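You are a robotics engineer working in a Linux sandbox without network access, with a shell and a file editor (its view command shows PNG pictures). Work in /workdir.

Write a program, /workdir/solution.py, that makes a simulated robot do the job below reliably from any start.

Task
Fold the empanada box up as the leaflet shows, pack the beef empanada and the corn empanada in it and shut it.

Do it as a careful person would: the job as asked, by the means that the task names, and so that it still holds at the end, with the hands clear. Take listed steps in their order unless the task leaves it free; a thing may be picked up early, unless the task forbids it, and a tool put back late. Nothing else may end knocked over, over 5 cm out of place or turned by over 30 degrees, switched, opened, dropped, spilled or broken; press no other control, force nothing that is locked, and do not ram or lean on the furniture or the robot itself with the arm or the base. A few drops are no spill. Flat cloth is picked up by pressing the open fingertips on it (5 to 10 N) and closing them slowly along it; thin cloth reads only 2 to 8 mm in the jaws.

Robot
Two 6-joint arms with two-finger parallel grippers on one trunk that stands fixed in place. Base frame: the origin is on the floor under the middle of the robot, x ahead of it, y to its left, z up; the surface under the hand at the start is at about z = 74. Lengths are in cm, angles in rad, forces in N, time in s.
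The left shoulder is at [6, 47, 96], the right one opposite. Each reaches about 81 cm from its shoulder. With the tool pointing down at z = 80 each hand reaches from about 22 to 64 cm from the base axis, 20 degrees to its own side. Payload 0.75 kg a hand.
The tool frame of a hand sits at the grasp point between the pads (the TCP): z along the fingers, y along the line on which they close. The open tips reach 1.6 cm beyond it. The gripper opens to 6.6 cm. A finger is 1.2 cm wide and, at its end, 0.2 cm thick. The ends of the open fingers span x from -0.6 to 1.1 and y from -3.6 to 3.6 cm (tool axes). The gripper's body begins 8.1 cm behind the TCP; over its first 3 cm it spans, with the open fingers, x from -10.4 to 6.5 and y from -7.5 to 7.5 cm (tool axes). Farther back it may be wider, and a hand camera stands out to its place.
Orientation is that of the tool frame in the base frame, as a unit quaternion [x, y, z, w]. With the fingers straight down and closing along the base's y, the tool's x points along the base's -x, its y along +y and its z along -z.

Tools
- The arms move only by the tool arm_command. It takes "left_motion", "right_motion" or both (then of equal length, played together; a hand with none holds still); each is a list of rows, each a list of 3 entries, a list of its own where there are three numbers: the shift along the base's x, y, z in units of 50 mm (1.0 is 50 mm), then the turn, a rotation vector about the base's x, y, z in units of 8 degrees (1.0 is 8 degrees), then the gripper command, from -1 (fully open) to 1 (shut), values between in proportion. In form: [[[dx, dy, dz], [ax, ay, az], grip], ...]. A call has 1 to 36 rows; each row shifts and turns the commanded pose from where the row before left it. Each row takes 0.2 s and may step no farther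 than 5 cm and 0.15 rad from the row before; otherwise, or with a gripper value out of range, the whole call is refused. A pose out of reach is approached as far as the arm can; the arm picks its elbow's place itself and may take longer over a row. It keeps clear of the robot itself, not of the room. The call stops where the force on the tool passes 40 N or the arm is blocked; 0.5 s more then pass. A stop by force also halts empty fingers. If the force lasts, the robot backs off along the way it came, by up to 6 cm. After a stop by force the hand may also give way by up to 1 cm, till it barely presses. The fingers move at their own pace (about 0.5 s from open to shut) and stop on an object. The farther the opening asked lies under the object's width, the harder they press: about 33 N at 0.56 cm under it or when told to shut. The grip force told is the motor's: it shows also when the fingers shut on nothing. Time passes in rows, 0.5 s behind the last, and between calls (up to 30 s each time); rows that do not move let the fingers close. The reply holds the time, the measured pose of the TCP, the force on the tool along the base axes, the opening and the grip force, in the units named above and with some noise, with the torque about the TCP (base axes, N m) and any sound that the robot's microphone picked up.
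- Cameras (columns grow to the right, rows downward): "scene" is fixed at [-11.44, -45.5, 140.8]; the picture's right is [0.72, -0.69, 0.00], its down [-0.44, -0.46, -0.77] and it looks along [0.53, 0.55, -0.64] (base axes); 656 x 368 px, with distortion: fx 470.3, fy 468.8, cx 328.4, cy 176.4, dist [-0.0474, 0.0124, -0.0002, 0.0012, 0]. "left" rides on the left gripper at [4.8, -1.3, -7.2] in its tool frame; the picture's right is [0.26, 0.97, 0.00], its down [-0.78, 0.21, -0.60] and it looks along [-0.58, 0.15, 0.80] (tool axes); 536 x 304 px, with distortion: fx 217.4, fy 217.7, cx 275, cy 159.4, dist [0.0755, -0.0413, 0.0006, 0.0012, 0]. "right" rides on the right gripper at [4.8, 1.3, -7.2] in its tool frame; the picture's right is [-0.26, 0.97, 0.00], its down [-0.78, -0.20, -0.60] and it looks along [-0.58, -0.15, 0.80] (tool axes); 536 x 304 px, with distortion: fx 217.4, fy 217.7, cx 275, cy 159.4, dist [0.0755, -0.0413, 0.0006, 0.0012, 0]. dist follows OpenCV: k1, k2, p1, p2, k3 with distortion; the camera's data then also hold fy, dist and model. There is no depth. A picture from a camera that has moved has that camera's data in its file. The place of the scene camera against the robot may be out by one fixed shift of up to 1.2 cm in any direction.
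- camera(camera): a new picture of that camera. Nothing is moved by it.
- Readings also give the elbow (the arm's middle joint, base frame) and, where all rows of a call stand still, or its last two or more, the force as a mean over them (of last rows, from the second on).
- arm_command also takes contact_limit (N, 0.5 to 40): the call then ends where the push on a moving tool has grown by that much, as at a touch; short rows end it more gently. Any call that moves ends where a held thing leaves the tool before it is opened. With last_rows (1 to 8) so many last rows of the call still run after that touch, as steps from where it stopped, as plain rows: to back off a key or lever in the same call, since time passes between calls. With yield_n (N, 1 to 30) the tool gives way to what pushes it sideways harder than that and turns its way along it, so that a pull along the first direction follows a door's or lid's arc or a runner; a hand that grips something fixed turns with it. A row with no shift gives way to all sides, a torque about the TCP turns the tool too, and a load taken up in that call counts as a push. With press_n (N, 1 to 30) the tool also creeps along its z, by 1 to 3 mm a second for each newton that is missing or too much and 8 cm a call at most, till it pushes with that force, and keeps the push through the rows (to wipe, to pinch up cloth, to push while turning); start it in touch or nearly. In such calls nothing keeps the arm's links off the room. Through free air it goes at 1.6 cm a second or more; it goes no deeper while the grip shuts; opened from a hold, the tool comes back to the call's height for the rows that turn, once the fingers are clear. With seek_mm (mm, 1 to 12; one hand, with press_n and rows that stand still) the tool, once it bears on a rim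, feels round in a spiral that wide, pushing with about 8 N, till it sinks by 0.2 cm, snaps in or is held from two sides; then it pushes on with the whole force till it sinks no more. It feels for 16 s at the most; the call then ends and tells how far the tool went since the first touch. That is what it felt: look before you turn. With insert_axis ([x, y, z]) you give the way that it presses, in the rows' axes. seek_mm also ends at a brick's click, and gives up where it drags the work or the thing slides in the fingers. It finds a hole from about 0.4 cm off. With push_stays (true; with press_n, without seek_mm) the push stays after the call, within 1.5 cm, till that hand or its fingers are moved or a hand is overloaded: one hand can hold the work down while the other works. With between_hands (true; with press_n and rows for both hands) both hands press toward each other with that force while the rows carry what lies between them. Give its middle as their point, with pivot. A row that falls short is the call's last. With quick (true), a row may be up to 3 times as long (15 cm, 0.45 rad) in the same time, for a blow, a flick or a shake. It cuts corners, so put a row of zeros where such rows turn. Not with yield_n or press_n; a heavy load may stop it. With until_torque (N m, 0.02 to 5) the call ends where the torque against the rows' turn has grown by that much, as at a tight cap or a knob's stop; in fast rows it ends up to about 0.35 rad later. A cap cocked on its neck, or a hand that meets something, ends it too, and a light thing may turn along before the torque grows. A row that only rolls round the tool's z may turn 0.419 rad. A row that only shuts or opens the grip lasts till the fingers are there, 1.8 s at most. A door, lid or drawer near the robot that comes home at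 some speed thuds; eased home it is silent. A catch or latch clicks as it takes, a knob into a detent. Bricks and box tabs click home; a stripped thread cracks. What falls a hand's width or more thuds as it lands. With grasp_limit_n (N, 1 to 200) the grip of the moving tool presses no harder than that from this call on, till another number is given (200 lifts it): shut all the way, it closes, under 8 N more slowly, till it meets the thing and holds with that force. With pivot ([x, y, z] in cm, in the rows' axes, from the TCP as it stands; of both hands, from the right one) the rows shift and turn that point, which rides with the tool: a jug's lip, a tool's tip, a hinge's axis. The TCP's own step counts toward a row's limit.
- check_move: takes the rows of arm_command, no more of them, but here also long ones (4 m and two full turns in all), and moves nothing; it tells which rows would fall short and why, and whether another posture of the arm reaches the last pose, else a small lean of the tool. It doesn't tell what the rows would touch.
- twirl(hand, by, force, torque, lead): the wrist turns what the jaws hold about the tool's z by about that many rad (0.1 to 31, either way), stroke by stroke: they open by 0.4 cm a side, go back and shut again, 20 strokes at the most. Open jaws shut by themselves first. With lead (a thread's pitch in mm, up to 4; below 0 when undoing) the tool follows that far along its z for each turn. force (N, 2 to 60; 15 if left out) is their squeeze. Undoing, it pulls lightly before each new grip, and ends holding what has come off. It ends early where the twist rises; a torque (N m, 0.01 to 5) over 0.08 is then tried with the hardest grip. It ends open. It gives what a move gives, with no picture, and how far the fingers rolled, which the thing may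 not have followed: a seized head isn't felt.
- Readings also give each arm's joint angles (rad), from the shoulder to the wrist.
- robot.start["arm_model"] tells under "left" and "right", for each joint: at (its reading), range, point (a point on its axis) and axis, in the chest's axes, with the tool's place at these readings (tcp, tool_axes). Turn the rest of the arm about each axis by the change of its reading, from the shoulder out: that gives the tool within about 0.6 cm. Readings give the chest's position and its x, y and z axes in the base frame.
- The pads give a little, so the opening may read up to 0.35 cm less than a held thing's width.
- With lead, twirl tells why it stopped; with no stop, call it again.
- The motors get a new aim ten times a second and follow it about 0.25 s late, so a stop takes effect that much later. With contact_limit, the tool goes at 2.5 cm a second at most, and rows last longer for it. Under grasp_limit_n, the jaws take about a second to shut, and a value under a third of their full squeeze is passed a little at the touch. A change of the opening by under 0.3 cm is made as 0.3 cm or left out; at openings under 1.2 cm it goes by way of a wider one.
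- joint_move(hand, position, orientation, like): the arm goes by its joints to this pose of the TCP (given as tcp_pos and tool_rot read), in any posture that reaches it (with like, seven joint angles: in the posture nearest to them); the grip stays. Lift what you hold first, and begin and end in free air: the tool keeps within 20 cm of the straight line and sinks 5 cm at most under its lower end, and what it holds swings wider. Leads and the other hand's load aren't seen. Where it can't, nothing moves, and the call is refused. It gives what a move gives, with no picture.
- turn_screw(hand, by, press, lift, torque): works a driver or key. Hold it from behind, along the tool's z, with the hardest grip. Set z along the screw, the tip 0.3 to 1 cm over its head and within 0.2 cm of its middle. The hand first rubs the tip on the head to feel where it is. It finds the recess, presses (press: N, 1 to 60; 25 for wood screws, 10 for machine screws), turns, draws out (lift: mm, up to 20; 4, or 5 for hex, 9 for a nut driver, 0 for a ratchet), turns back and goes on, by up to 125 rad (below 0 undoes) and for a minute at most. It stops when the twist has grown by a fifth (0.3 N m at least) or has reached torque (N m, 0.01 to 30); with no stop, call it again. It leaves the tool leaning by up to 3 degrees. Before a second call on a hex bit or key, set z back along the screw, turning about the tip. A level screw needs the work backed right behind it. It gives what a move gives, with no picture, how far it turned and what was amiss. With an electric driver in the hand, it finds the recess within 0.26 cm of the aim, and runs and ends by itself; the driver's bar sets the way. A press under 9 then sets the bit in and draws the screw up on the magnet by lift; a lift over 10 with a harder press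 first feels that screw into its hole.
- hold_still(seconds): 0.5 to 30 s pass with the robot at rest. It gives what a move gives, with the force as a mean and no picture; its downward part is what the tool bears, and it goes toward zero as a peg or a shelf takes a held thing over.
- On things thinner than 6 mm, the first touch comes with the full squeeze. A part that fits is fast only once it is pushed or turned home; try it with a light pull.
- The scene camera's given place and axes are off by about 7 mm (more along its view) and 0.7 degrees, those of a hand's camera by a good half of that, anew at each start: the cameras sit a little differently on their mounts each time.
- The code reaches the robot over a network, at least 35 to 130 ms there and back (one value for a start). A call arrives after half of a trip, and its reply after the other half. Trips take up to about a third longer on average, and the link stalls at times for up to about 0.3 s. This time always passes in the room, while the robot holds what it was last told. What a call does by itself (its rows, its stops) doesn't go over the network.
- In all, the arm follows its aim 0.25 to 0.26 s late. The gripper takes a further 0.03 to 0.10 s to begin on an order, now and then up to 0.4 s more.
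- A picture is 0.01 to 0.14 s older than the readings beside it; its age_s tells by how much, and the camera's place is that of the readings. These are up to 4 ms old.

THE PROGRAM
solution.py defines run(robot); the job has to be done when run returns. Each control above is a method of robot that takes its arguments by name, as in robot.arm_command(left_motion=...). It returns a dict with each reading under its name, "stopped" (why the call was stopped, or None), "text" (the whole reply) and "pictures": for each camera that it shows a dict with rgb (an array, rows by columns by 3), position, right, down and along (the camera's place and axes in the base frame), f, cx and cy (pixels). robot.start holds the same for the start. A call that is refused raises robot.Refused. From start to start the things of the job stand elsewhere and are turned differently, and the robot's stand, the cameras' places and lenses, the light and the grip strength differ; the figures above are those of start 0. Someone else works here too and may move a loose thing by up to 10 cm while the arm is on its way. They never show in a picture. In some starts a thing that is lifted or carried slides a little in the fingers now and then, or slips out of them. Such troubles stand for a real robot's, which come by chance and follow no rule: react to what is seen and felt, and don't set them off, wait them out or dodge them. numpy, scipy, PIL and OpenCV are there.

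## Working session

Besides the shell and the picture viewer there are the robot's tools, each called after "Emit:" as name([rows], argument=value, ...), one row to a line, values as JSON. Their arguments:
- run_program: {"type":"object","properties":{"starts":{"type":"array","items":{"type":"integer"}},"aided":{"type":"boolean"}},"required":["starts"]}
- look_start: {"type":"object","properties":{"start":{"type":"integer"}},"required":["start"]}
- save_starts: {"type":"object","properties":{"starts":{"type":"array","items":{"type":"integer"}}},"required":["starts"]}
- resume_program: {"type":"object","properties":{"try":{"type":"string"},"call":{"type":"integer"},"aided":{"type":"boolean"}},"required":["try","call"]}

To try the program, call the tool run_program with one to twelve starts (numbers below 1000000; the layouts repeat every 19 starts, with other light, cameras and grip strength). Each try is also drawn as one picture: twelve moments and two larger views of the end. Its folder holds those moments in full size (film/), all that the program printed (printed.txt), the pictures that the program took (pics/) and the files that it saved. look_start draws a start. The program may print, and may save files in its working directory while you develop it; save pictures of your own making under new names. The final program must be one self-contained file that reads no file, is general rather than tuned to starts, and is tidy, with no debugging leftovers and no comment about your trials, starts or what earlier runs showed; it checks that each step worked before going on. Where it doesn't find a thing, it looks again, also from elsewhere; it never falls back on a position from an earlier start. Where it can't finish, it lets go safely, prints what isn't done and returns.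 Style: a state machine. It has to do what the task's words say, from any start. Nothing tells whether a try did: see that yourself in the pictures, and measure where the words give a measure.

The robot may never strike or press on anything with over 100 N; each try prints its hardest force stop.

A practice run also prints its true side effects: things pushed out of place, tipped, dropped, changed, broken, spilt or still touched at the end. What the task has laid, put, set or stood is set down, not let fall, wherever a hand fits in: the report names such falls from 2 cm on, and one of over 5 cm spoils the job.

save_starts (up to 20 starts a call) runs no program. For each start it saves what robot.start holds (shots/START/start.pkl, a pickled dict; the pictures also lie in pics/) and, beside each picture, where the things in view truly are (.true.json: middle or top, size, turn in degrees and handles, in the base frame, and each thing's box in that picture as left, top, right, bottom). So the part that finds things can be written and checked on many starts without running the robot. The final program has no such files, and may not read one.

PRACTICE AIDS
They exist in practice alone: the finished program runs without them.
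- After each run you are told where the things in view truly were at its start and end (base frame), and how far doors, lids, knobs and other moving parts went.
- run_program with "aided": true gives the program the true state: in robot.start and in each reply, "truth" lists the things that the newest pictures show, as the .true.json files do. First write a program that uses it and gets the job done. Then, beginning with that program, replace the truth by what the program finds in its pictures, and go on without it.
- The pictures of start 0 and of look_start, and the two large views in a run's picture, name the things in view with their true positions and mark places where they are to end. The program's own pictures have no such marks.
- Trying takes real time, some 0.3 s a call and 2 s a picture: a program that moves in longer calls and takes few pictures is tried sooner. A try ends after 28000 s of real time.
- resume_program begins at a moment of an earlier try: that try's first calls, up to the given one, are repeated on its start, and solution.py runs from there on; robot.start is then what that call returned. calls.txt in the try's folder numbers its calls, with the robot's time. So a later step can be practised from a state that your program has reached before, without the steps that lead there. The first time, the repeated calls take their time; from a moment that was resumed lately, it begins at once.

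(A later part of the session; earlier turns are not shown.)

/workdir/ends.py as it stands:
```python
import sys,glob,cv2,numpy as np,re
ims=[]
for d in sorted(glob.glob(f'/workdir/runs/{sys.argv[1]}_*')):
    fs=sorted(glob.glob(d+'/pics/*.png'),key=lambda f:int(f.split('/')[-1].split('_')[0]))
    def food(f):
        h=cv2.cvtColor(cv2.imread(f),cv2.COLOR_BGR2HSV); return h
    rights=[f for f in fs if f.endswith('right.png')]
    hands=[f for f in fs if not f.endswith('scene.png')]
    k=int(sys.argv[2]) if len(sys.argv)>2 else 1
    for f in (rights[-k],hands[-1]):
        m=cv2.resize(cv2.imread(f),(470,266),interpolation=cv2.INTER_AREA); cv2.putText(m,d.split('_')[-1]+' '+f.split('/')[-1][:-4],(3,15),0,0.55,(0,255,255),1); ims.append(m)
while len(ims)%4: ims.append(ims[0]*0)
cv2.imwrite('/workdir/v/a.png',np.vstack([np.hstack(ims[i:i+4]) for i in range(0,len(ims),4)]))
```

View /workdir/v/a.png

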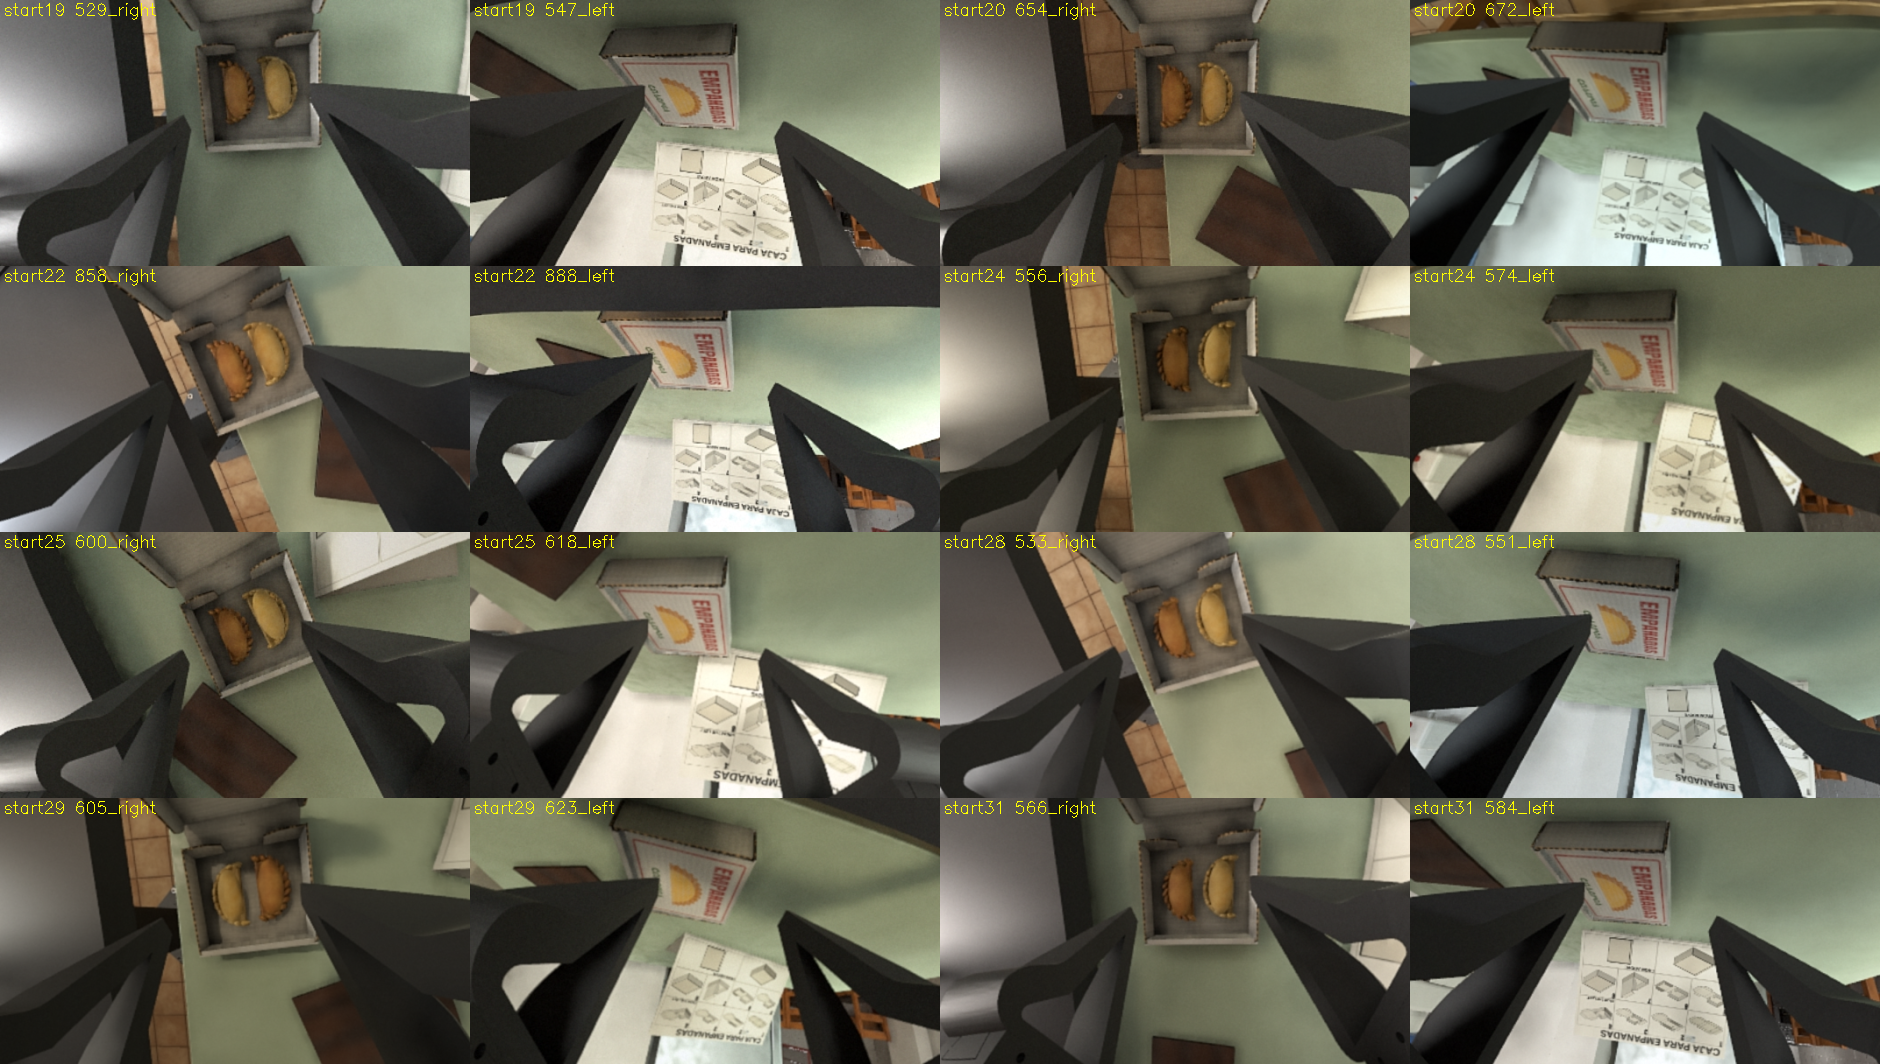

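Emit:
run_program(starts=[21,23,30,32,33,36,37,45], aided=false)

```text
start 21: the program ran to its end; ended at 1594 s after 495 calls; force stops 0; side effects: none; picture: runs/075_start21/film.png
truly, at the start (base frame, cm): empanada box middle [31.7, 5.4, 74.1], turned 29.0 degrees; beef empanada middle [35.9, -26.0, 76.1], turned 108.0 degrees; empanada box inside top [31.6, 5.5, 74.3], turned 29.0 degrees; corn empanada middle [45.7, -24.1, 76.1], turned 93.0 degrees; empanada box right side middle [40.9, 10.4, 74.1], turned to 0.0 degrees (shut 90.0, open 0.0); empanada box front wall middle [36.5, -3.3, 74.1], turned to -0.0 degrees (shut 90.0, open 0.0); empanada box wall top middle [37.8, -5.6, 74.1], turned to -0.0 degrees (shut 90.0, open 0.0); empanada box right front ear middle [45.7, 1.4, 74.1], turned to -0.0 degrees (shut 90.0, open 0.0); empanada box back wall middle [26.9, 14.1, 74.1], turned to -0.0 degrees (shut 90.0, open 0.0); empanada box left side middle [22.6, 0.3, 74.1], turned to 0.0 degrees (shut 90.0, open 0.0); empanada box inner wall middle [39.0, -7.9, 74.1], turned to 0.0 degrees (shut 90.0, open 0.0); empanada box right back ear middle [36.1, 19.0, 74.1], turned to 0.0 degrees (shut 90.0, open 0.0); empanada box left front ear middle [27.5, -8.6, 74.1], turned to -0.0 degrees (shut 90.0, open 0.0); empanada box left back ear middle [17.9, 9.0, 74.1], turned to 0.0 degrees (shut 90.0, open 0.0); empanada box lid middle [22.4, 22.3, 74.1], turned to -0.0 degrees (shut 90.0, open 0.0); empanada box right lid wing middle [30.5, 27.1, 74.1], turned to 0.0 degrees (shut 90.0, open 0.0)
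truly, at the end (base frame, cm): empanada box middle [34.1, 9.1, 74.1], turned -5.0 degrees; empanada box inside top [34.1, 9.3, 74.3], turned -5.0 degrees; serving board middle [40.8, -25.0, 74.4], turned 101.0 degrees; empanada box back wall middle [34.8, 16.8, 76.4], turned to 88.3 degrees (shut 90.0, open 0.0); empanada box left lid wing middle [26.7, 10.1, 77.0], turned to 96.8 degrees (shut 90.0, open 0.0); empanada box lid middle [34.2, 9.7, 78.6], turned to 91.7 degrees (shut 90.0, open 0.0); empanada box left side middle [26.0, 9.9, 76.4], turned to 89.1 degrees (shut 90.0, open 0.0); empanada box right side middle [42.3, 8.3, 76.4], turned to 89.1 degrees (shut 90.0, open 0.0)
truly, parts that move: empanada box right side turns from 90 (shut) to 0 (open) degrees: 0 at the start, 0 to 138.1 on the way, 89.1 at the end; empanada box front wall turns from 90 (shut) to 0 (open) degrees: -0 at the start, -0 to 93 on the way, 89.4 at the end; empanada box wall top turns from 90 (shut) to 0 (open) degrees: -0 at the start, -0.5 to 108.1 on the way, 80.4 at the end; empanada box right front ear turns from 90 (shut) to 0 (open) degrees: -0 at the start, -5 to 122 on the way, 89.6 at the end; empanada box back wall turns from 90 (shut) to 0 (open) degrees: -0 at the start, -1.3 to 90.5 on the way, 88.3 at the end; empanada box left side turns from 90 (shut) to 0 (open) degrees: 0 at the start, 0 to 136.5 on the way, 89.1 at the end; empanada box inner wall turns from 90 (shut) to 0 (open) degrees: 0 at the start, 0 to 107.1 on the way, 98.5 at the end; empanada box right back ear turns from 90 (shut) to 0 (open) degrees: 0 at the start, -5.5 to 149.8 on the way, 90.8 at the end
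The box is folded, packed and shut.

start 23: the program ran to its end; ended at 1760 s after 543 calls; force stops 0; side effects: none; picture: runs/075_start23/film.png
truly, at the start (base frame, cm): empanada box middle [29.1, 23.6, 74.1], turned 155.0 degrees; beef empanada middle [44.6, -14.3, 76.1], turned -31.0 degrees; empanada box inside top [29.0, 23.5, 74.3], turned 155.0 degrees; corn empanada middle [38.4, -22.1, 76.1], turned -46.0 degrees; empanada box left side middle [38.5, 19.3, 74.1], turned to 0.0 degrees (shut 90.0, open 0.0); empanada box left back ear middle [34.4, 10.3, 74.1], turned to 0.0 degrees (shut 90.0, open 0.0); empanada box left front ear middle [42.8, 28.5, 74.1], turned to -0.0 degrees (shut 90.0, open 0.0); empanada box back wall middle [24.9, 14.6, 74.1], turned to -0.0 degrees (shut 90.0, open 0.0); empanada box front wall middle [33.3, 32.6, 74.1], turned to -0.0 degrees (shut 90.0, open 0.0); empanada box left lid wing middle [29.4, 1.9, 74.1], turned to 0.0 degrees (shut 90.0, open 0.0); serving board middle [41.5, -18.2, 74.4], turned -38.0 degrees; empanada box wall top middle [34.3, 35.0, 74.1], turned to -0.0 degrees (shut 90.0, open 0.0); empanada box leaflet middle [64.4, 22.7, 87.3], turned -83.0 degrees; empanada box lid middle [21.0, 6.1, 74.1], turned to 0.0 degrees (shut 90.0, open 0.0); empanada box inner wall middle [35.4, 37.3, 74.1], turned to 0.0 degrees (shut 90.0, open 0.0); empanada box right side middle [19.6, 28.0, 74.1], turned to 0.0 degrees (shut 90.0, open 0.0)
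truly, at the end (base frame, cm): empanada box inside top [35.0, 8.9, 74.3], turned -5.0 degrees; serving board middle [41.5, -18.2, 74.4], turned -38.0 degrees; empanada box back wall middle [35.6, 16.4, 76.4], turned to 89.6 degrees (shut 90.0, open 0.0); empanada box left lid wing middle [27.5, 9.6, 76.7], turned to 95.9 degrees (shut 90.0, open 0.0); empanada box lid middle [35.0, 9.3, 78.4], turned to 92.3 degrees (shut 90.0, open 0.0); empanada box left side middle [26.8, 9.4, 76.4], turned to 89.3 degrees (shut 90.0, open 0.0); empanada box right side middle [43.1, 8.1, 76.4], turned to 89.4 degrees (shut 90.0, open 0.0)
truly, parts that move: empanada box left side turns from 90 (shut) to 0 (open) degrees: 0 at the start, 0 to 137.3 on the way, 89.3 at the end; empanada box left back ear turns from 90 (shut) to 0 (open) degrees: 0 at the start, -4 to 149.9 on the way, 89.5 at the end; empanada box left front ear turns from 90 (shut) to 0 (open) degrees: -0 at the start, -3.9 to 119.7 on the way, 89.6 at the end; empanada box back wall turns from 90 (shut) to 0 (open) degrees: -0 at the start, -0.7 to 90.5 on the way, 89.6 at the end; empanada box front wall turns from 90 (shut) to 0 (open) degrees: -0 at the start, -0 to 93 on the way, 89.4 at the end; empanada box left lid wing turns from 90 (shut) to 0 (open) degrees: 0 at the start, 0 to 172 on the way, 95.9 at the end; empanada box wall top turns from 90 (shut) to 0 (open) degrees: -0 at the start, -0.4 to 106.5 on the way, 80.1 at the end; empanada box lid turns from 90 (shut) to 0 (open) degrees: 0 at the start, -0.3 to 98 on the way, 92.3 at the end
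The box is folded, packed and shut.

start 30: the program ran to its end; ended at 2004 s after 621 calls; force stops 0; side effects: none; picture: runs/075_start30/film.png
truly, at the start (base frame, cm): empanada box middle [34.3, 28.8, 74.1], turned 170.0 degrees; beef empanada middle [36.3, -13.6, 76.1], turned 6.0 degrees; empanada box inside top [34.2, 28.6, 74.3], turned 170.0 degrees; corn empanada middle [36.1, -23.6, 76.1], turned -9.0 degrees; serving board middle [36.2, -18.6, 74.4], turned -1.0 degrees; empanada box lid flap middle [29.4, 0.9, 74.1], turned to 0.0 degrees (shut 90.0, open 0.0); empanada box left lid wing middle [40.2, 7.8, 74.1], turned to 0.0 degrees (shut 90.0, open 0.0); empanada box front wall middle [36.0, 38.6, 74.1], turned to -0.0 degrees (shut 90.0, open 0.0); empanada box left front ear middle [46.2, 37.0, 74.1], turned to -0.0 degrees (shut 90.0, open 0.0); empanada box lid middle [31.0, 9.7, 74.1], turned to 0.0 degrees (shut 90.0, open 0.0); empanada box wall top middle [36.4, 41.1, 74.1], turned to -0.0 degrees (shut 90.0, open 0.0); empanada box left side middle [44.5, 27.0, 74.1], turned to 0.0 degrees (shut 90.0, open 0.0); empanada box inner wall middle [36.8, 43.6, 74.1], turned to 0.0 degrees (shut 90.0, open 0.0); empanada box leaflet middle [65.1, 33.3, 87.3], turned -88.0 degrees; empanada box right lid wing middle [21.6, 11.0, 74.1], turned to 0.0 degrees (shut 90.0, open 0.0); empanada box right front ear middle [25.8, 40.6, 74.1], turned to -0.0 degrees (shut 90.0, open 0.0)
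truly, at the end (base frame, cm): serving board middle [36.2, -18.6, 74.4], turned -1.0 degrees; empanada box left back ear middle [28.9, 16.0, 76.4], turned to 89.4 degrees (shut 90.0, open 0.0); empanada box back wall middle [34.5, 16.7, 76.4], turned to 87.3 degrees (shut 90.0, open 0.0); empanada box lid middle [34.9, 9.7, 78.5], turned to 93.8 degrees (shut 90.0, open 0.0); empanada box left lid wing middle [27.4, 9.1, 76.8], turned to 95.9 degrees (shut 90.0, open 0.0); empanada box left side middle [26.7, 8.6, 76.4], turned to 89.6 degrees (shut 90.0, open 0.0); empanada box leaflet middle [65.1, 33.3, 87.3], turned -88.0 degrees; empanada box right side middle [43.1, 9.3, 76.4], turned to 89.3 degrees (shut 90.0, open 0.0)
truly, parts that move: empanada box lid flap turns from 90 (shut) to 0 (open) degrees: 0 at the start, 0 to 113.1 on the way, 85.8 at the end; empanada box left lid wing turns from 90 (shut) to 0 (open) degrees: 0 at the start, 0 to 172 on the way, 95.9 at the end; empanada box front wall turns from 90 (shut) to 0 (open) degrees: -0 at the start, -0.5 to 92.3 on the way, 89.4 at the end; empanada box left front ear turns from 90 (shut) to 0 (open) degrees: -0 at the start, -5.3 to 122.2 on the way, 89.6 at the end; empanada box lid turns from 90 (shut) to 0 (open) degrees: 0 at the start, 0 to 97 on the way, 93.8 at the end; empanada box wall top turns from 90 (shut) to 0 (open) degrees: -0 at the start, -1.2 to 107.5 on the way, 81.1 at the end; empanada box left side turns from 90 (shut) to 0 (open) degrees: 0 at the start, -0.2 to 138.3 on the way, 89.6 at the end; empanada box inner wall turns from 90 (shut) to 0 (open) degrees: 0 at the start, 0 to 107.9 on the way, 97.9 at the end
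flap: out of the right arm's reach
The box is folded, packed and shut.

start 32: the program ran to its end; ended at 1720 s after 549 calls; force stops 1, the hardest at 40 N; side effects: none; picture: runs/075_start32/film.png
truly, at the start (base frame, cm): empanada box middle [36.5, 21.0, 74.1], turned 174.0 degrees; beef empanada middle [42.7, -19.6, 76.1], turned 0.0 degrees; empanada box inside top [36.5, 20.9, 74.3], turned 174.0 degrees; corn empanada middle [41.5, -29.6, 76.1], turned -15.0 degrees; serving board middle [42.1, -24.6, 74.4], turned -7.0 degrees; empanada box back wall middle [35.4, 11.2, 74.1], turned to -0.0 degrees (shut 90.0, open 0.0); empanada box lid flap middle [33.3, -7.1, 74.1], turned to 0.0 degrees (shut 90.0, open 0.0); empanada box right back ear middle [25.1, 12.4, 74.1], turned to 0.0 degrees (shut 90.0, open 0.0); empanada box lid middle [34.3, 1.8, 74.1], turned to 0.0 degrees (shut 90.0, open 0.0); empanada box right side middle [26.1, 22.2, 74.1], turned to 0.0 degrees (shut 90.0, open 0.0); empanada box left back ear middle [45.7, 10.1, 74.1], turned to 0.0 degrees (shut 90.0, open 0.0); empanada box right lid wing middle [24.9, 2.6, 74.1], turned to 0.0 degrees (shut 90.0, open 0.0); empanada box left side middle [46.8, 19.9, 74.1], turned to 0.0 degrees (shut 90.0, open 0.0); empanada box left lid wing middle [43.6, 0.5, 74.1], turned to 0.0 degrees (shut 90.0, open 0.0); empanada box front wall middle [37.6, 30.9, 74.1], turned to -0.0 degrees (shut 90.0, open 0.0); empanada box right front ear middle [27.3, 32.3, 74.1], turned to -0.0 degrees (shut 90.0, open 0.0)
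truly, at the end (base frame, cm): serving board middle [42.1, -24.6, 74.4], turned -7.0 degrees; empanada box back wall middle [35.7, 15.7, 76.4], turned to 89.2 degrees (shut 90.0, open 0.0); empanada box lid middle [35.6, 8.6, 78.3], turned to 93.5 degrees (shut 90.0, open 0.0); empanada box left lid wing middle [28.1, 8.4, 76.6], turned to 95.9 degrees (shut 90.0, open 0.0); empanada box left side middle [27.4, 8.1, 76.4], turned to 89.5 degrees (shut 90.0, open 0.0); empanada box right side middle [43.8, 7.9, 76.4], turned to 89.6 degrees (shut 90.0, open 0.0)
truly, parts that move: empanada box back wall turns from 90 (shut) to 0 (open) degrees: -0 at the start, -1.4 to 90.6 on the way, 89.2 at the end; empanada box lid flap turns from 90 (shut) to 0 (open) degrees: 0 at the start, 0 to 110.4 on the way, 86.5 at the end; empanada box right back ear turns from 90 (shut) to 0 (open) degrees: 0 at the start, -14.3 to 150.2 on the way, 92 at the end; empanada box lid turns from 90 (shut) to 0 (open) degrees: 0 at the start, -0.1 to 98 on the way, 93.5 at the end; empanada box right side turns from 90 (shut) to 0 (open) degrees: 0 at the start, 0 to 140.2 on the way, 89.6 at the end; empanada box left back ear turns from 90 (shut) to 0 (open) degrees: 0 at the start, -4 to 148.4 on the way, 89.5 at the end; empanada box right lid wing turns from 90 (shut) to 0 (open) degrees: 0 at the start, -0.1 to 172 on the way, 96 at the end; empanada box left side turns from 90 (shut) to 0 (open) degrees: 0 at the start, -0.1 to 137.3 on the way, 89.5 at the end
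sides: stopped in row 4 (left hand): the force on the tool passed its limit at 40 N (the readings are from after the stop); the commanded pose is now the measured one
The box is folded, packed and shut.

start 33: the program ran to its end; ended at 1948 s after 652 calls; force stops 1, the hardest at 40 N; side effects: none; picture: runs/075_start33/film.png
truly, at the start (base frame, cm): empanada box middle [37.1, 20.4, 74.1], turned -166.0 degrees; beef empanada middle [34.9, -21.4, 76.1], turned 57.0 degrees; empanada box inside top [37.1, 20.3, 74.3], turned -166.0 degrees; corn empanada middle [42.5, -27.8, 76.1], turned 42.0 degrees; empanada box right back ear middle [29.4, 8.4, 74.1], turned to 0.0 degrees (shut 90.0, open 0.0); empanada box back wall middle [39.5, 10.8, 74.1], turned to -0.0 degrees (shut 90.0, open 0.0); serving board middle [38.7, -24.6, 74.4], turned 50.0 degrees; empanada box right lid wing middle [32.7, -0.9, 74.1], turned to 0.0 degrees (shut 90.0, open 0.0); empanada box lid middle [41.7, 1.7, 74.1], turned to 0.0 degrees (shut 90.0, open 0.0); empanada box right side middle [27.0, 17.9, 74.1], turned to 0.0 degrees (shut 90.0, open 0.0); empanada box left back ear middle [49.5, 13.4, 74.1], turned to 0.0 degrees (shut 90.0, open 0.0); empanada box left lid wing middle [50.9, 3.7, 74.1], turned to 0.0 degrees (shut 90.0, open 0.0); empanada box lid flap middle [43.9, -7.0, 74.1], turned to 0.0 degrees (shut 90.0, open 0.0); empanada box left side middle [47.2, 22.9, 74.1], turned to 0.0 degrees (shut 90.0, open 0.0); empanada box front wall middle [34.7, 30.1, 74.1], turned to -0.0 degrees (shut 90.0, open 0.0); empanada box right front ear middle [24.5, 27.8, 74.1], turned to -0.0 degrees (shut 90.0, open 0.0)
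truly, at the end (base frame, cm): empanada box middle [34.9, 7.5, 74.1], turned -1.0 degrees; serving board middle [38.7, -24.6, 74.4], turned 50.0 degrees; empanada box left back ear middle [29.3, 15.0, 76.4], turned to 89.3 degrees (shut 90.0, open 0.0); empanada box back wall middle [35.0, 15.3, 76.4], turned to 87.2 degrees (shut 90.0, open 0.0); empanada box lid middle [34.9, 8.3, 78.7], turned to 92.5 degrees (shut 90.0, open 0.0); empanada box left lid wing middle [27.3, 8.1, 77.0], turned to 96.3 degrees (shut 90.0, open 0.0); empanada box left side middle [26.7, 7.7, 76.4], turned to 89.2 degrees (shut 90.0, open 0.0); empanada box wall top middle [34.8, 0.2, 78.7], turned to 80.9 degrees (shut 90.0, open 0.0); empanada box right side middle [43.0, 7.4, 76.4], turned to 89.2 degrees (shut 90.0, open 0.0); empanada box front wall middle [34.8, -0.1, 76.4], turned to 89.4 degrees (shut 90.0, open 0.0)
truly, parts that move: empanada box right back ear turns from 90 (shut) to 0 (open) degrees: 0 at the start, -5.4 to 149.4 on the way, 89.3 at the end; empanada box back wall turns from 90 (shut) to 0 (open) degrees: -0 at the start, -2.8 to 90.6 on the way, 87.2 at the end; empanada box right lid wing turns from 90 (shut) to 0 (open) degrees: 0 at the start, 0 to 172 on the way, 95.8 at the end; empanada box lid turns from 90 (shut) to 0 (open) degrees: 0 at the start, -0.3 to 97.9 on the way, 92.5 at the end; empanada box right side turns from 90 (shut) to 0 (open) degrees: 0 at the start, 0 to 138.1 on the way, 89.2 at the end; empanada box left back ear turns from 90 (shut) to 0 (open) degrees: 0 at the start, -13.4 to 150.7 on the way, 89.3 at the end; empanada box left lid wing turns from 90 (shut) to 0 (open) degrees: 0 at the start, 0 to 172 on the way, 96.3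 at the end; empanada box lid flap turns from 90 (shut) to 0 (open) degrees: 0 at the start, 0 to 117.4 on the way, 87 at the end
sides: the edge did not come up
front: stopped in row 2 (right hand): the force on the tool passed its limit at 40 N (the readings are from after the stop); the commanded pose is now the measured one
The box is folded, packed and shut.

start 36: the program ran to its end; ended at 1395 s after 476 calls; force stops 6, the hardest at 62 N; side effects: none; picture: runs/075_start36/film.png
truly, at the start (base frame, cm): empanada box middle [41.2, 36.6, 74.1], turned 28.0 degrees; beef empanada middle [46.2, -10.8, 76.1], turned 83.0 degrees; empanada box inside top [41.1, 36.8, 74.3], turned 28.0 degrees; corn empanada middle [55.9, -13.1, 76.1], turned 68.0 degrees; empanada box back wall middle [36.5, 45.3, 74.1], turned to -0.0 degrees (shut 90.0, open 0.0); empanada box right back ear middle [45.6, 50.2, 74.1], turned to 0.0 degrees (shut 90.0, open 0.0); empanada box right side middle [50.3, 41.5, 74.1], turned to 0.0 degrees (shut 90.0, open 0.0); empanada box lid middle [32.0, 53.6, 74.1], turned to -0.0 degrees (shut 90.0, open 0.0); empanada box left back ear middle [27.3, 40.4, 74.1], turned to 0.0 degrees (shut 90.0, open 0.0); empanada box left side middle [32.0, 31.7, 74.1], turned to 0.0 degrees (shut 90.0, open 0.0); empanada box right lid wing middle [40.1, 58.3, 74.1], turned to 0.0 degrees (shut 90.0, open 0.0); empanada box front wall middle [45.9, 27.9, 74.1], turned to -0.0 degrees (shut 90.0, open 0.0); empanada box right front ear middle [55.1, 32.6, 74.1], turned to -0.0 degrees (shut 90.0, open 0.0); serving board middle [51.0, -12.0, 74.4], turned 76.0 degrees; empanada box wall top middle [47.1, 25.6, 74.1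], turned to -0.0 degrees (shut 90.0, open 0.0); empanada box left front ear middle [36.8, 22.7, 74.1], turned to -0.0 degrees (shut 90.0, open 0.0)
truly, at the end (base frame, cm): empanada box middle [30.0, 8.4, 74.2], turned 0.0 degrees; beef empanada middle [46.2, -10.8, 76.1], turned 83.0 degrees; empanada box inside top [30.0, 8.6, 74.3], turned 0.0 degrees; corn empanada middle [55.9, -13.1, 76.1], turned 68.0 degrees; empanada box lid flap middle [30.1, 36.7, 74.2], turned to 0.1 degrees (shut 90.0, open 0.0); empanada box lid middle [30.1, 27.7, 74.1], turned to -0.0 degrees (shut 90.0, open 0.0); empanada box left lid wing middle [20.7, 28.0, 74.2], turned to 0.2 degrees (shut 90.0, open 0.0); empanada box right lid wing middle [39.5, 28.0, 74.2], turned to 0.2 degrees (shut 90.0, open 0.0); empanada box left back ear middle [24.1, 15.8, 76.7], turned to 89.0 degrees (shut 90.0, open 0.0); empanada box back wall middle [30.0, 18.3, 74.2], turned to 0.0 degrees (shut 90.0, open 0.0); empanada box right back ear middle [36.1, 15.7, 76.8], turned to 88.9 degrees (shut 90.0, open 0.0); empanada box left side middle [21.5, 8.4, 76.4], turned to 81.6 degrees (shut 90.0, open 0.0); empanada box wall top middle [30.0, -1.9, 78.0], turned to 57.3 degrees (shut 90.0, open 0.0); serving board middle [51.0, -12.0, 74.4], turned 76.0 degrees; empanada box inner wall middle [30.0, -0.4, 80.0], turned to 21.0 degrees (shut 90.0, open 0.0); empanada box right side middle [38.6, 8.4, 76.4], turned to 79.8 degrees (shut 90.0, open 0.0)
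truly, parts that move: empanada box back wall turns from 90 (shut) to 0 (open) degrees: -0 at the start, -4 to 1.9 on the way, 0 at the end; empanada box right back ear turns from 90 (shut) to 0 (open) degrees: 0 at the start, -0.1 to 149.2 on the way, 88.9 at the end; empanada box right side turns from 90 (shut) to 0 (open) degrees: 0 at the start, 0 to 134.1 on the way, 79.8 at the end; empanada box lid turns from 90 (shut) to 0 (open) degrees: -0 at the start, -0.3 to 4.6 on the way, -0 at the end; empanada box left back ear turns from 90 (shut) to 0 (open) degrees: 0 at the start, -4.4 to 150.1 on the way, 89 at the end; empanada box left side turns from 90 (shut) to 0 (open) degrees: 0 at the start, 0 to 137.6 on the way, 81.6 at the end; empanada box right lid wing turns from 90 (shut) to 0 (open) degrees: 0 at the start, 0 to 0.2 on the way, 0.2 at the end; empanada box front wall turns from 90 (shut) to 0 (open) degrees: -0 at the start, -0.7 to 95.9 on the way, 51.6 at the end
sides: stopped in row 23 (left hand): the force on the tool passed its limit at 40 N (the readings are from after the stop); the commanded pose is now the measured one
front: stopped in row 4 (right hand): the force on the tool passed its limit at 40 N (the readings are from after the stop); the commanded pose is now the measured one
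front: stopped in row 9 (left hand): the force on the tool passed its limit at 43 N (the readings are from after the stop); the commanded pose is now the measured one
front: the box is not where it was
front: stopped in row 2 (right hand): the force on the tool passed its limit at 48 N (the readings are from after the stop); the commanded pose is now the measured one
front: the box is not where it was
front: stopped in row 16 (right hand): the force on the tool passed its limit at 44 N (the readings are from after the stop); the commanded pose is now the measured one
front: the box is not where it was
front: stopped in row 16 (right hand): the force on the tool passed its limit at 62 N (the readings are from after the stop); the commanded pose is now the measured one
Not done: lock the front wall, lift the lid, fold the wings, fold the flap, raise the back wall, pack the empanadas, shut the box

start 37: the program ran to its end; ended at 1689 s after 526 calls; force stops 1, the hardest at 40 N; side effects: none; picture: runs/075_start37/film.png
truly, at the start (base frame, cm): empanada box middle [38.2, 20.7, 74.1], turned -20.0 degrees; beef empanada middle [32.7, -26.9, 76.1], turned 78.0 degrees; empanada box inside top [38.3, 20.9, 74.3], turned -20.0 degrees; corn empanada middle [42.2, -30.1, 76.1], turned 63.0 degrees; empanada box back wall middle [41.6, 30.0, 74.1], turned to -0.0 degrees (shut 90.0, open 0.0); empanada box right side middle [48.0, 17.1, 74.1], turned to 0.0 degrees (shut 90.0, open 0.0); empanada box left side middle [28.4, 24.3, 74.1], turned to 0.0 degrees (shut 90.0, open 0.0); empanada box right back ear middle [51.4, 26.4, 74.1], turned to 0.0 degrees (shut 90.0, open 0.0); empanada box front wall middle [34.8, 11.4, 74.1],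 turned to -0.0 degrees (shut 90.0, open 0.0); empanada box left back ear middle [31.9, 33.5, 74.1], turned to 0.0 degrees (shut 90.0, open 0.0); empanada box wall top middle [33.9, 8.9, 74.1], turned to -0.0 degrees (shut 90.0, open 0.0); empanada box right front ear middle [44.5, 7.6, 74.1], turned to -0.0 degrees (shut 90.0, open 0.0); empanada box lid middle [44.9, 38.8, 74.1], turned to 0.0 degrees (shut 90.0, open 0.0); empanada box left front ear middle [25.0, 14.7, 74.1], turned to -0.0 degrees (shut 90.0, open 0.0); empanada box inner wall middle [33.1, 6.5, 74.1], turned to 0.0 degrees (shut 90.0, open 0.0); empanada box right lid wing middle [53.8, 35.9, 74.1], turned to 0.0 degrees (shut 90.0, open 0.0)
truly, at the end (base frame, cm): serving board middle [37.5, -28.5, 74.4], turned 71.0 degrees; empanada box left back ear middle [29.0, 15.0, 76.4], turned to 89.5 degrees (shut 90.0, open 0.0); empanada box back wall middle [34.6, 15.7, 76.4], turned to 88.7 degrees (shut 90.0, open 0.0); empanada box lid middle [34.9, 8.6, 78.4], turned to 93.2 degrees (shut 90.0, open 0.0); empanada box left lid wing middle [27.4, 8.0, 76.7], turned to 96.2 degrees (shut 90.0, open 0.0); empanada box left side middle [26.8, 7.6, 76.4], turned to 89.4 degrees (shut 90.0, open 0.0); empanada box right side middle [43.1, 8.3, 76.4], turned to 89.5 degrees (shut 90.0, open 0.0); empanada box wall top middle [35.3, 0.6, 78.7], turned to 80.6 degrees (shut 90.0, open 0.0)
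truly, parts that move: empanada box back wall turns from 90 (shut) to 0 (open) degrees: -0 at the start, -4 to 90.6 on the way, 88.7 at the end; empanada box right side turns from 90 (shut) to 0 (open) degrees: 0 at the start, 0 to 139 on the way, 89.5 at the end; empanada box left side turns from 90 (shut) to 0 (open) degrees: 0 at the start, 0 to 136.9 on the way, 89.4 at the end; empanada box right back ear turns from 90 (shut) to 0 (open) degrees: 0 at the start, -6.7 to 150.4 on the way, 91.3 at the end; empanada box front wall turns from 90 (shut) to 0 (open) degrees: -0 at the start, -0.1 to 91.1 on the way, 89.4 at the end; empanada box left back ear turns from 90 (shut) to 0 (open) degrees: 0 at the start, -5.2 to 150.3 on the way, 89.5 at the end; empanada box wall top turns from 90 (shut) to 0 (open) degrees: -0 at the start, -0 to 109 on the way, 80.6 at the end; empanada box right front ear turns from 90 (shut) to 0 (open) degrees: -0 at the start, -6.8 to 122.3 on the way, 89.6 at the end
front: stopped in row 1 (right hand): the force on the tool passed its limit at 40 N (the readings are from after the stop); the commanded pose is now the measured one
The box is folded, packed and shut.

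start 45: the program ran to its end; ended at 1688 s after 517 calls; force stops 0; side effects: none; picture: runs/075_start45/film.png
truly, at the start (base frame, cm): empanada box middle [35.9, 8.4, 74.1], turned 9.0 degrees; beef empanada middle [34.5, -17.4, 76.1], turned -12.0 degrees; empanada box inside top [35.9, 8.6, 74.3], turned 9.0 degrees; corn empanada middle [31.2, -26.9, 76.1], turned -27.0 degrees; serving board middle [32.8, -22.2, 74.4], turned -19.0 degrees; empanada box inner wall middle [38.4, -6.4, 74.1], turned to 0.0 degrees (shut 90.0, open 0.0); empanada box wall top middle [38.0, -3.9, 74.1], turned to -0.0 degrees (shut 90.0, open 0.0); empanada box left front ear middle [27.3, -3.3, 74.1], turned to -0.0 degrees (shut 90.0, open 0.0); empanada box left side middle [25.6, 6.7, 74.1], turned to 0.0 degrees (shut 90.0, open 0.0); empanada box front wall middle [37.5, -1.4, 74.1], turned to -0.0 degrees (shut 90.0, open 0.0); empanada box back wall middle [34.3, 18.2, 74.1], turned to -0.0 degrees (shut 90.0, open 0.0); empanada box right side middle [46.2, 10.1, 74.1], turned to 0.0 degrees (shut 90.0, open 0.0); empanada box left back ear middle [24.1, 16.5, 74.1], turned to 0.0 degrees (shut 90.0, open 0.0); empanada box right back ear middle [44.6, 19.8, 74.1], turned to 0.0 degrees (shut 90.0, open 0.0); empanada box right front ear middle [47.8, 0.1, 74.1], turned to -0.0 degrees (shut 90.0, open 0.0); empanada box lid middle [32.8, 27.5, 74.1], turned to 0.0 degrees (shut 90.0, open 0.0)
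truly, at the end (base frame, cm): serving board middle [32.8, -22.1, 74.4], turned -19.0 degrees; empanada box back wall middle [35.4, 16.7, 76.4], turned to 87.9 degrees (shut 90.0, open 0.0); empanada box lid middle [35.8, 9.6, 78.4], turned to 94.0 degrees (shut 90.0, open 0.0); empanada box left lid wing middle [28.3, 9.1, 76.7], turned to 95.9 degrees (shut 90.0, open 0.0); empanada box left side middle [27.6, 8.6, 76.4], turned to 89.4 degrees (shut 90.0, open 0.0); empanada box right side middle [44.0, 9.4, 76.4], turned to 89.4 degrees (shut 90.0, open 0.0)
truly, parts that move: empanada box inner wall turns from 90 (shut) to 0 (open) degrees: 0 at the start, 0 to 106.8 on the way, 97.7 at the end; empanada box wall top turns from 90 (shut) to 0 (open) degrees: -0 at the start, -0 to 112.1 on the way, 81.3 at the end; empanada box left front ear turns from 90 (shut) to 0 (open) degrees: -0 at the start, -3.9 to 121.9 on the way, 89.6 at the end; empanada box left side turns from 90 (shut) to 0 (open) degrees: 0 at the start, 0 to 137.3 on the way, 89.4 at the end; empanada box front wall turns from 90 (shut) to 0 (open) degrees: -0 at the start, -0 to 93.3 on the way, 89.4 at the end; empanada box back wall turns from 90 (shut) to 0 (open) degrees: -0 at the start, -2.4 to 90.6 on the way, 87.9 at the end; empanada box right side turns from 90 (shut) to 0 (open) degrees: 0 at the start, 0 to 136.2 on the way, 89.4 at the end; empanada box left back ear turns from 90 (shut) to 0 (open) degrees: 0 at the start, -4 to 149.4 on the way, 90.1 at the end
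The box is folded, packed and shut.
```

```bash
cd /workdir && cp solution.py /workdir/solution_v1.py && cp -r src /tmp/src_v1; python3 ends.py 075; cat runs/075_start36/calls.txt | sed -n '225,476p' | awk '{printf "%s:%s ", $1, substr($4,1,5); if (NF>4) {printf "["; for(i=5;i<=NF&&i<12;i++) printf "%s ", $i; printf "] "}}' | cut -c1-3500
```

```text
225:arm_c 226:arm_c 227:hold_ 228:arm_c 229:arm_c 230:arm_c 231:arm_c 232:arm_c 233:arm_c 234:camer 235:camer 236:arm_c 237:camer 238:arm_c 239:arm_c 240:arm_c 241:arm_c 242:camer 243:camer 244:arm_c 245:arm_c 246:camer 247:camer 248:arm_c 249:arm_c 250:arm_c 251:arm_c 252:camer 253:arm_c 254:arm_c 255:hold_ 256:arm_c 257:arm_c 258:arm_c 259:arm_c 260:arm_c 261:camer 262:camer 263:arm_c 264:camer 265:arm_c 266:arm_c 267:arm_c 268:arm_c 269:camer 270:camer 271:arm_c 272:camer 273:arm_c 274:arm_c 275:arm_c 276:arm_c 277:camer 278:camer 279:arm_c 280:arm_c 281:joint 282:arm_c 283:camer 284:camer 285:arm_c 286:arm_c 287:arm_c 288:arm_c 289:camer 290:arm_c 291:arm_c 292:arm_c 293:arm_c 294:arm_c 295:arm_c 296:arm_c 297:arm_c 298:hold_ 299:arm_c 300:arm_c 301:arm_c 302:arm_c 303:arm_c 304:camer 305:camer 306:arm_c 307:arm_c 308:camer 309:camer 310:arm_c 311:arm_c 312:arm_c 313:arm_c 314:camer 315:arm_c 316:arm_c 317:arm_c 318:arm_c 319:arm_c 320:arm_c 321:arm_c 322:arm_c 323:arm_c 324:arm_c 325:arm_c 326:arm_c 327:arm_c 328:joint 329:arm_c 330:arm_c 331:joint 332:arm_c 333:arm_c 334:camer 335:camer 336:arm_c 337:arm_c 338:camer 339:camer 340:arm_c 341:arm_c 342:arm_c 343:arm_c 344:camer 345:camer 346:arm_c 347:arm_c 348:arm_c 349:arm_c 350:arm_c 351:arm_c 352:arm_c 353:arm_c 354:arm_c 355:arm_c 356:joint 357:arm_c 358:arm_c 359:joint 360:arm_c 361:arm_c 362:camer 363:camer 364:arm_c 365:camer 366:arm_c 367:camer 368:arm_c 369:arm_c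 370:arm_c 371:arm_c 372:camer 373:camer 374:arm_c 375:arm_c 376:camer 377:camer 378:arm_c 379:arm_c 380:arm_c 381:arm_c 382:arm_c 383:camer 384:camer 385:arm_c 386:camer 387:camer 388:arm_c 389:arm_c 390:arm_c 391:camer 392:camer 393:arm_c 394:arm_c 395:camer 396:arm_c 397:camer 398:camer 399:arm_c 400:arm_c 401:arm_c 402:arm_c 403:joint 404:arm_c 405:arm_c 406:arm_c 407:arm_c 408:joint 409:arm_c 410:arm_c 411:joint 412:arm_c 413:arm_c 414:camer 415:camer 416:arm_c 417:arm_c 418:camer 419:arm_c 420:camer 421:camer 422:arm_c 423:arm_c 424:arm_c 425:camer 426:camer 427:arm_c 428:camer 429:arm_c 430:arm_c 431:camer 432:camer 433:arm_c 434:arm_c 435:arm_c 436:arm_c 437:arm_c 438:arm_c 439:arm_c 440:joint 441:arm_c 442:arm_c 443:joint 444:arm_c 445:arm_c 446:camer 447:camer 448:arm_c 449:camer 450:arm_c 451:arm_c 452:camer 453:camer 454:arm_c 455:arm_c 456:arm_c 457:camer 458:camer 459:arm_c 460:camer 461:arm_c 462:arm_c 463:camer 464:camer 465:arm_c 466:arm_c 467:arm_c 468:arm_c 469:arm_c 470:arm_c 471:arm_c 472:joint 473:arm_c 474:arm_c 475:joint 476:arm_c 
```

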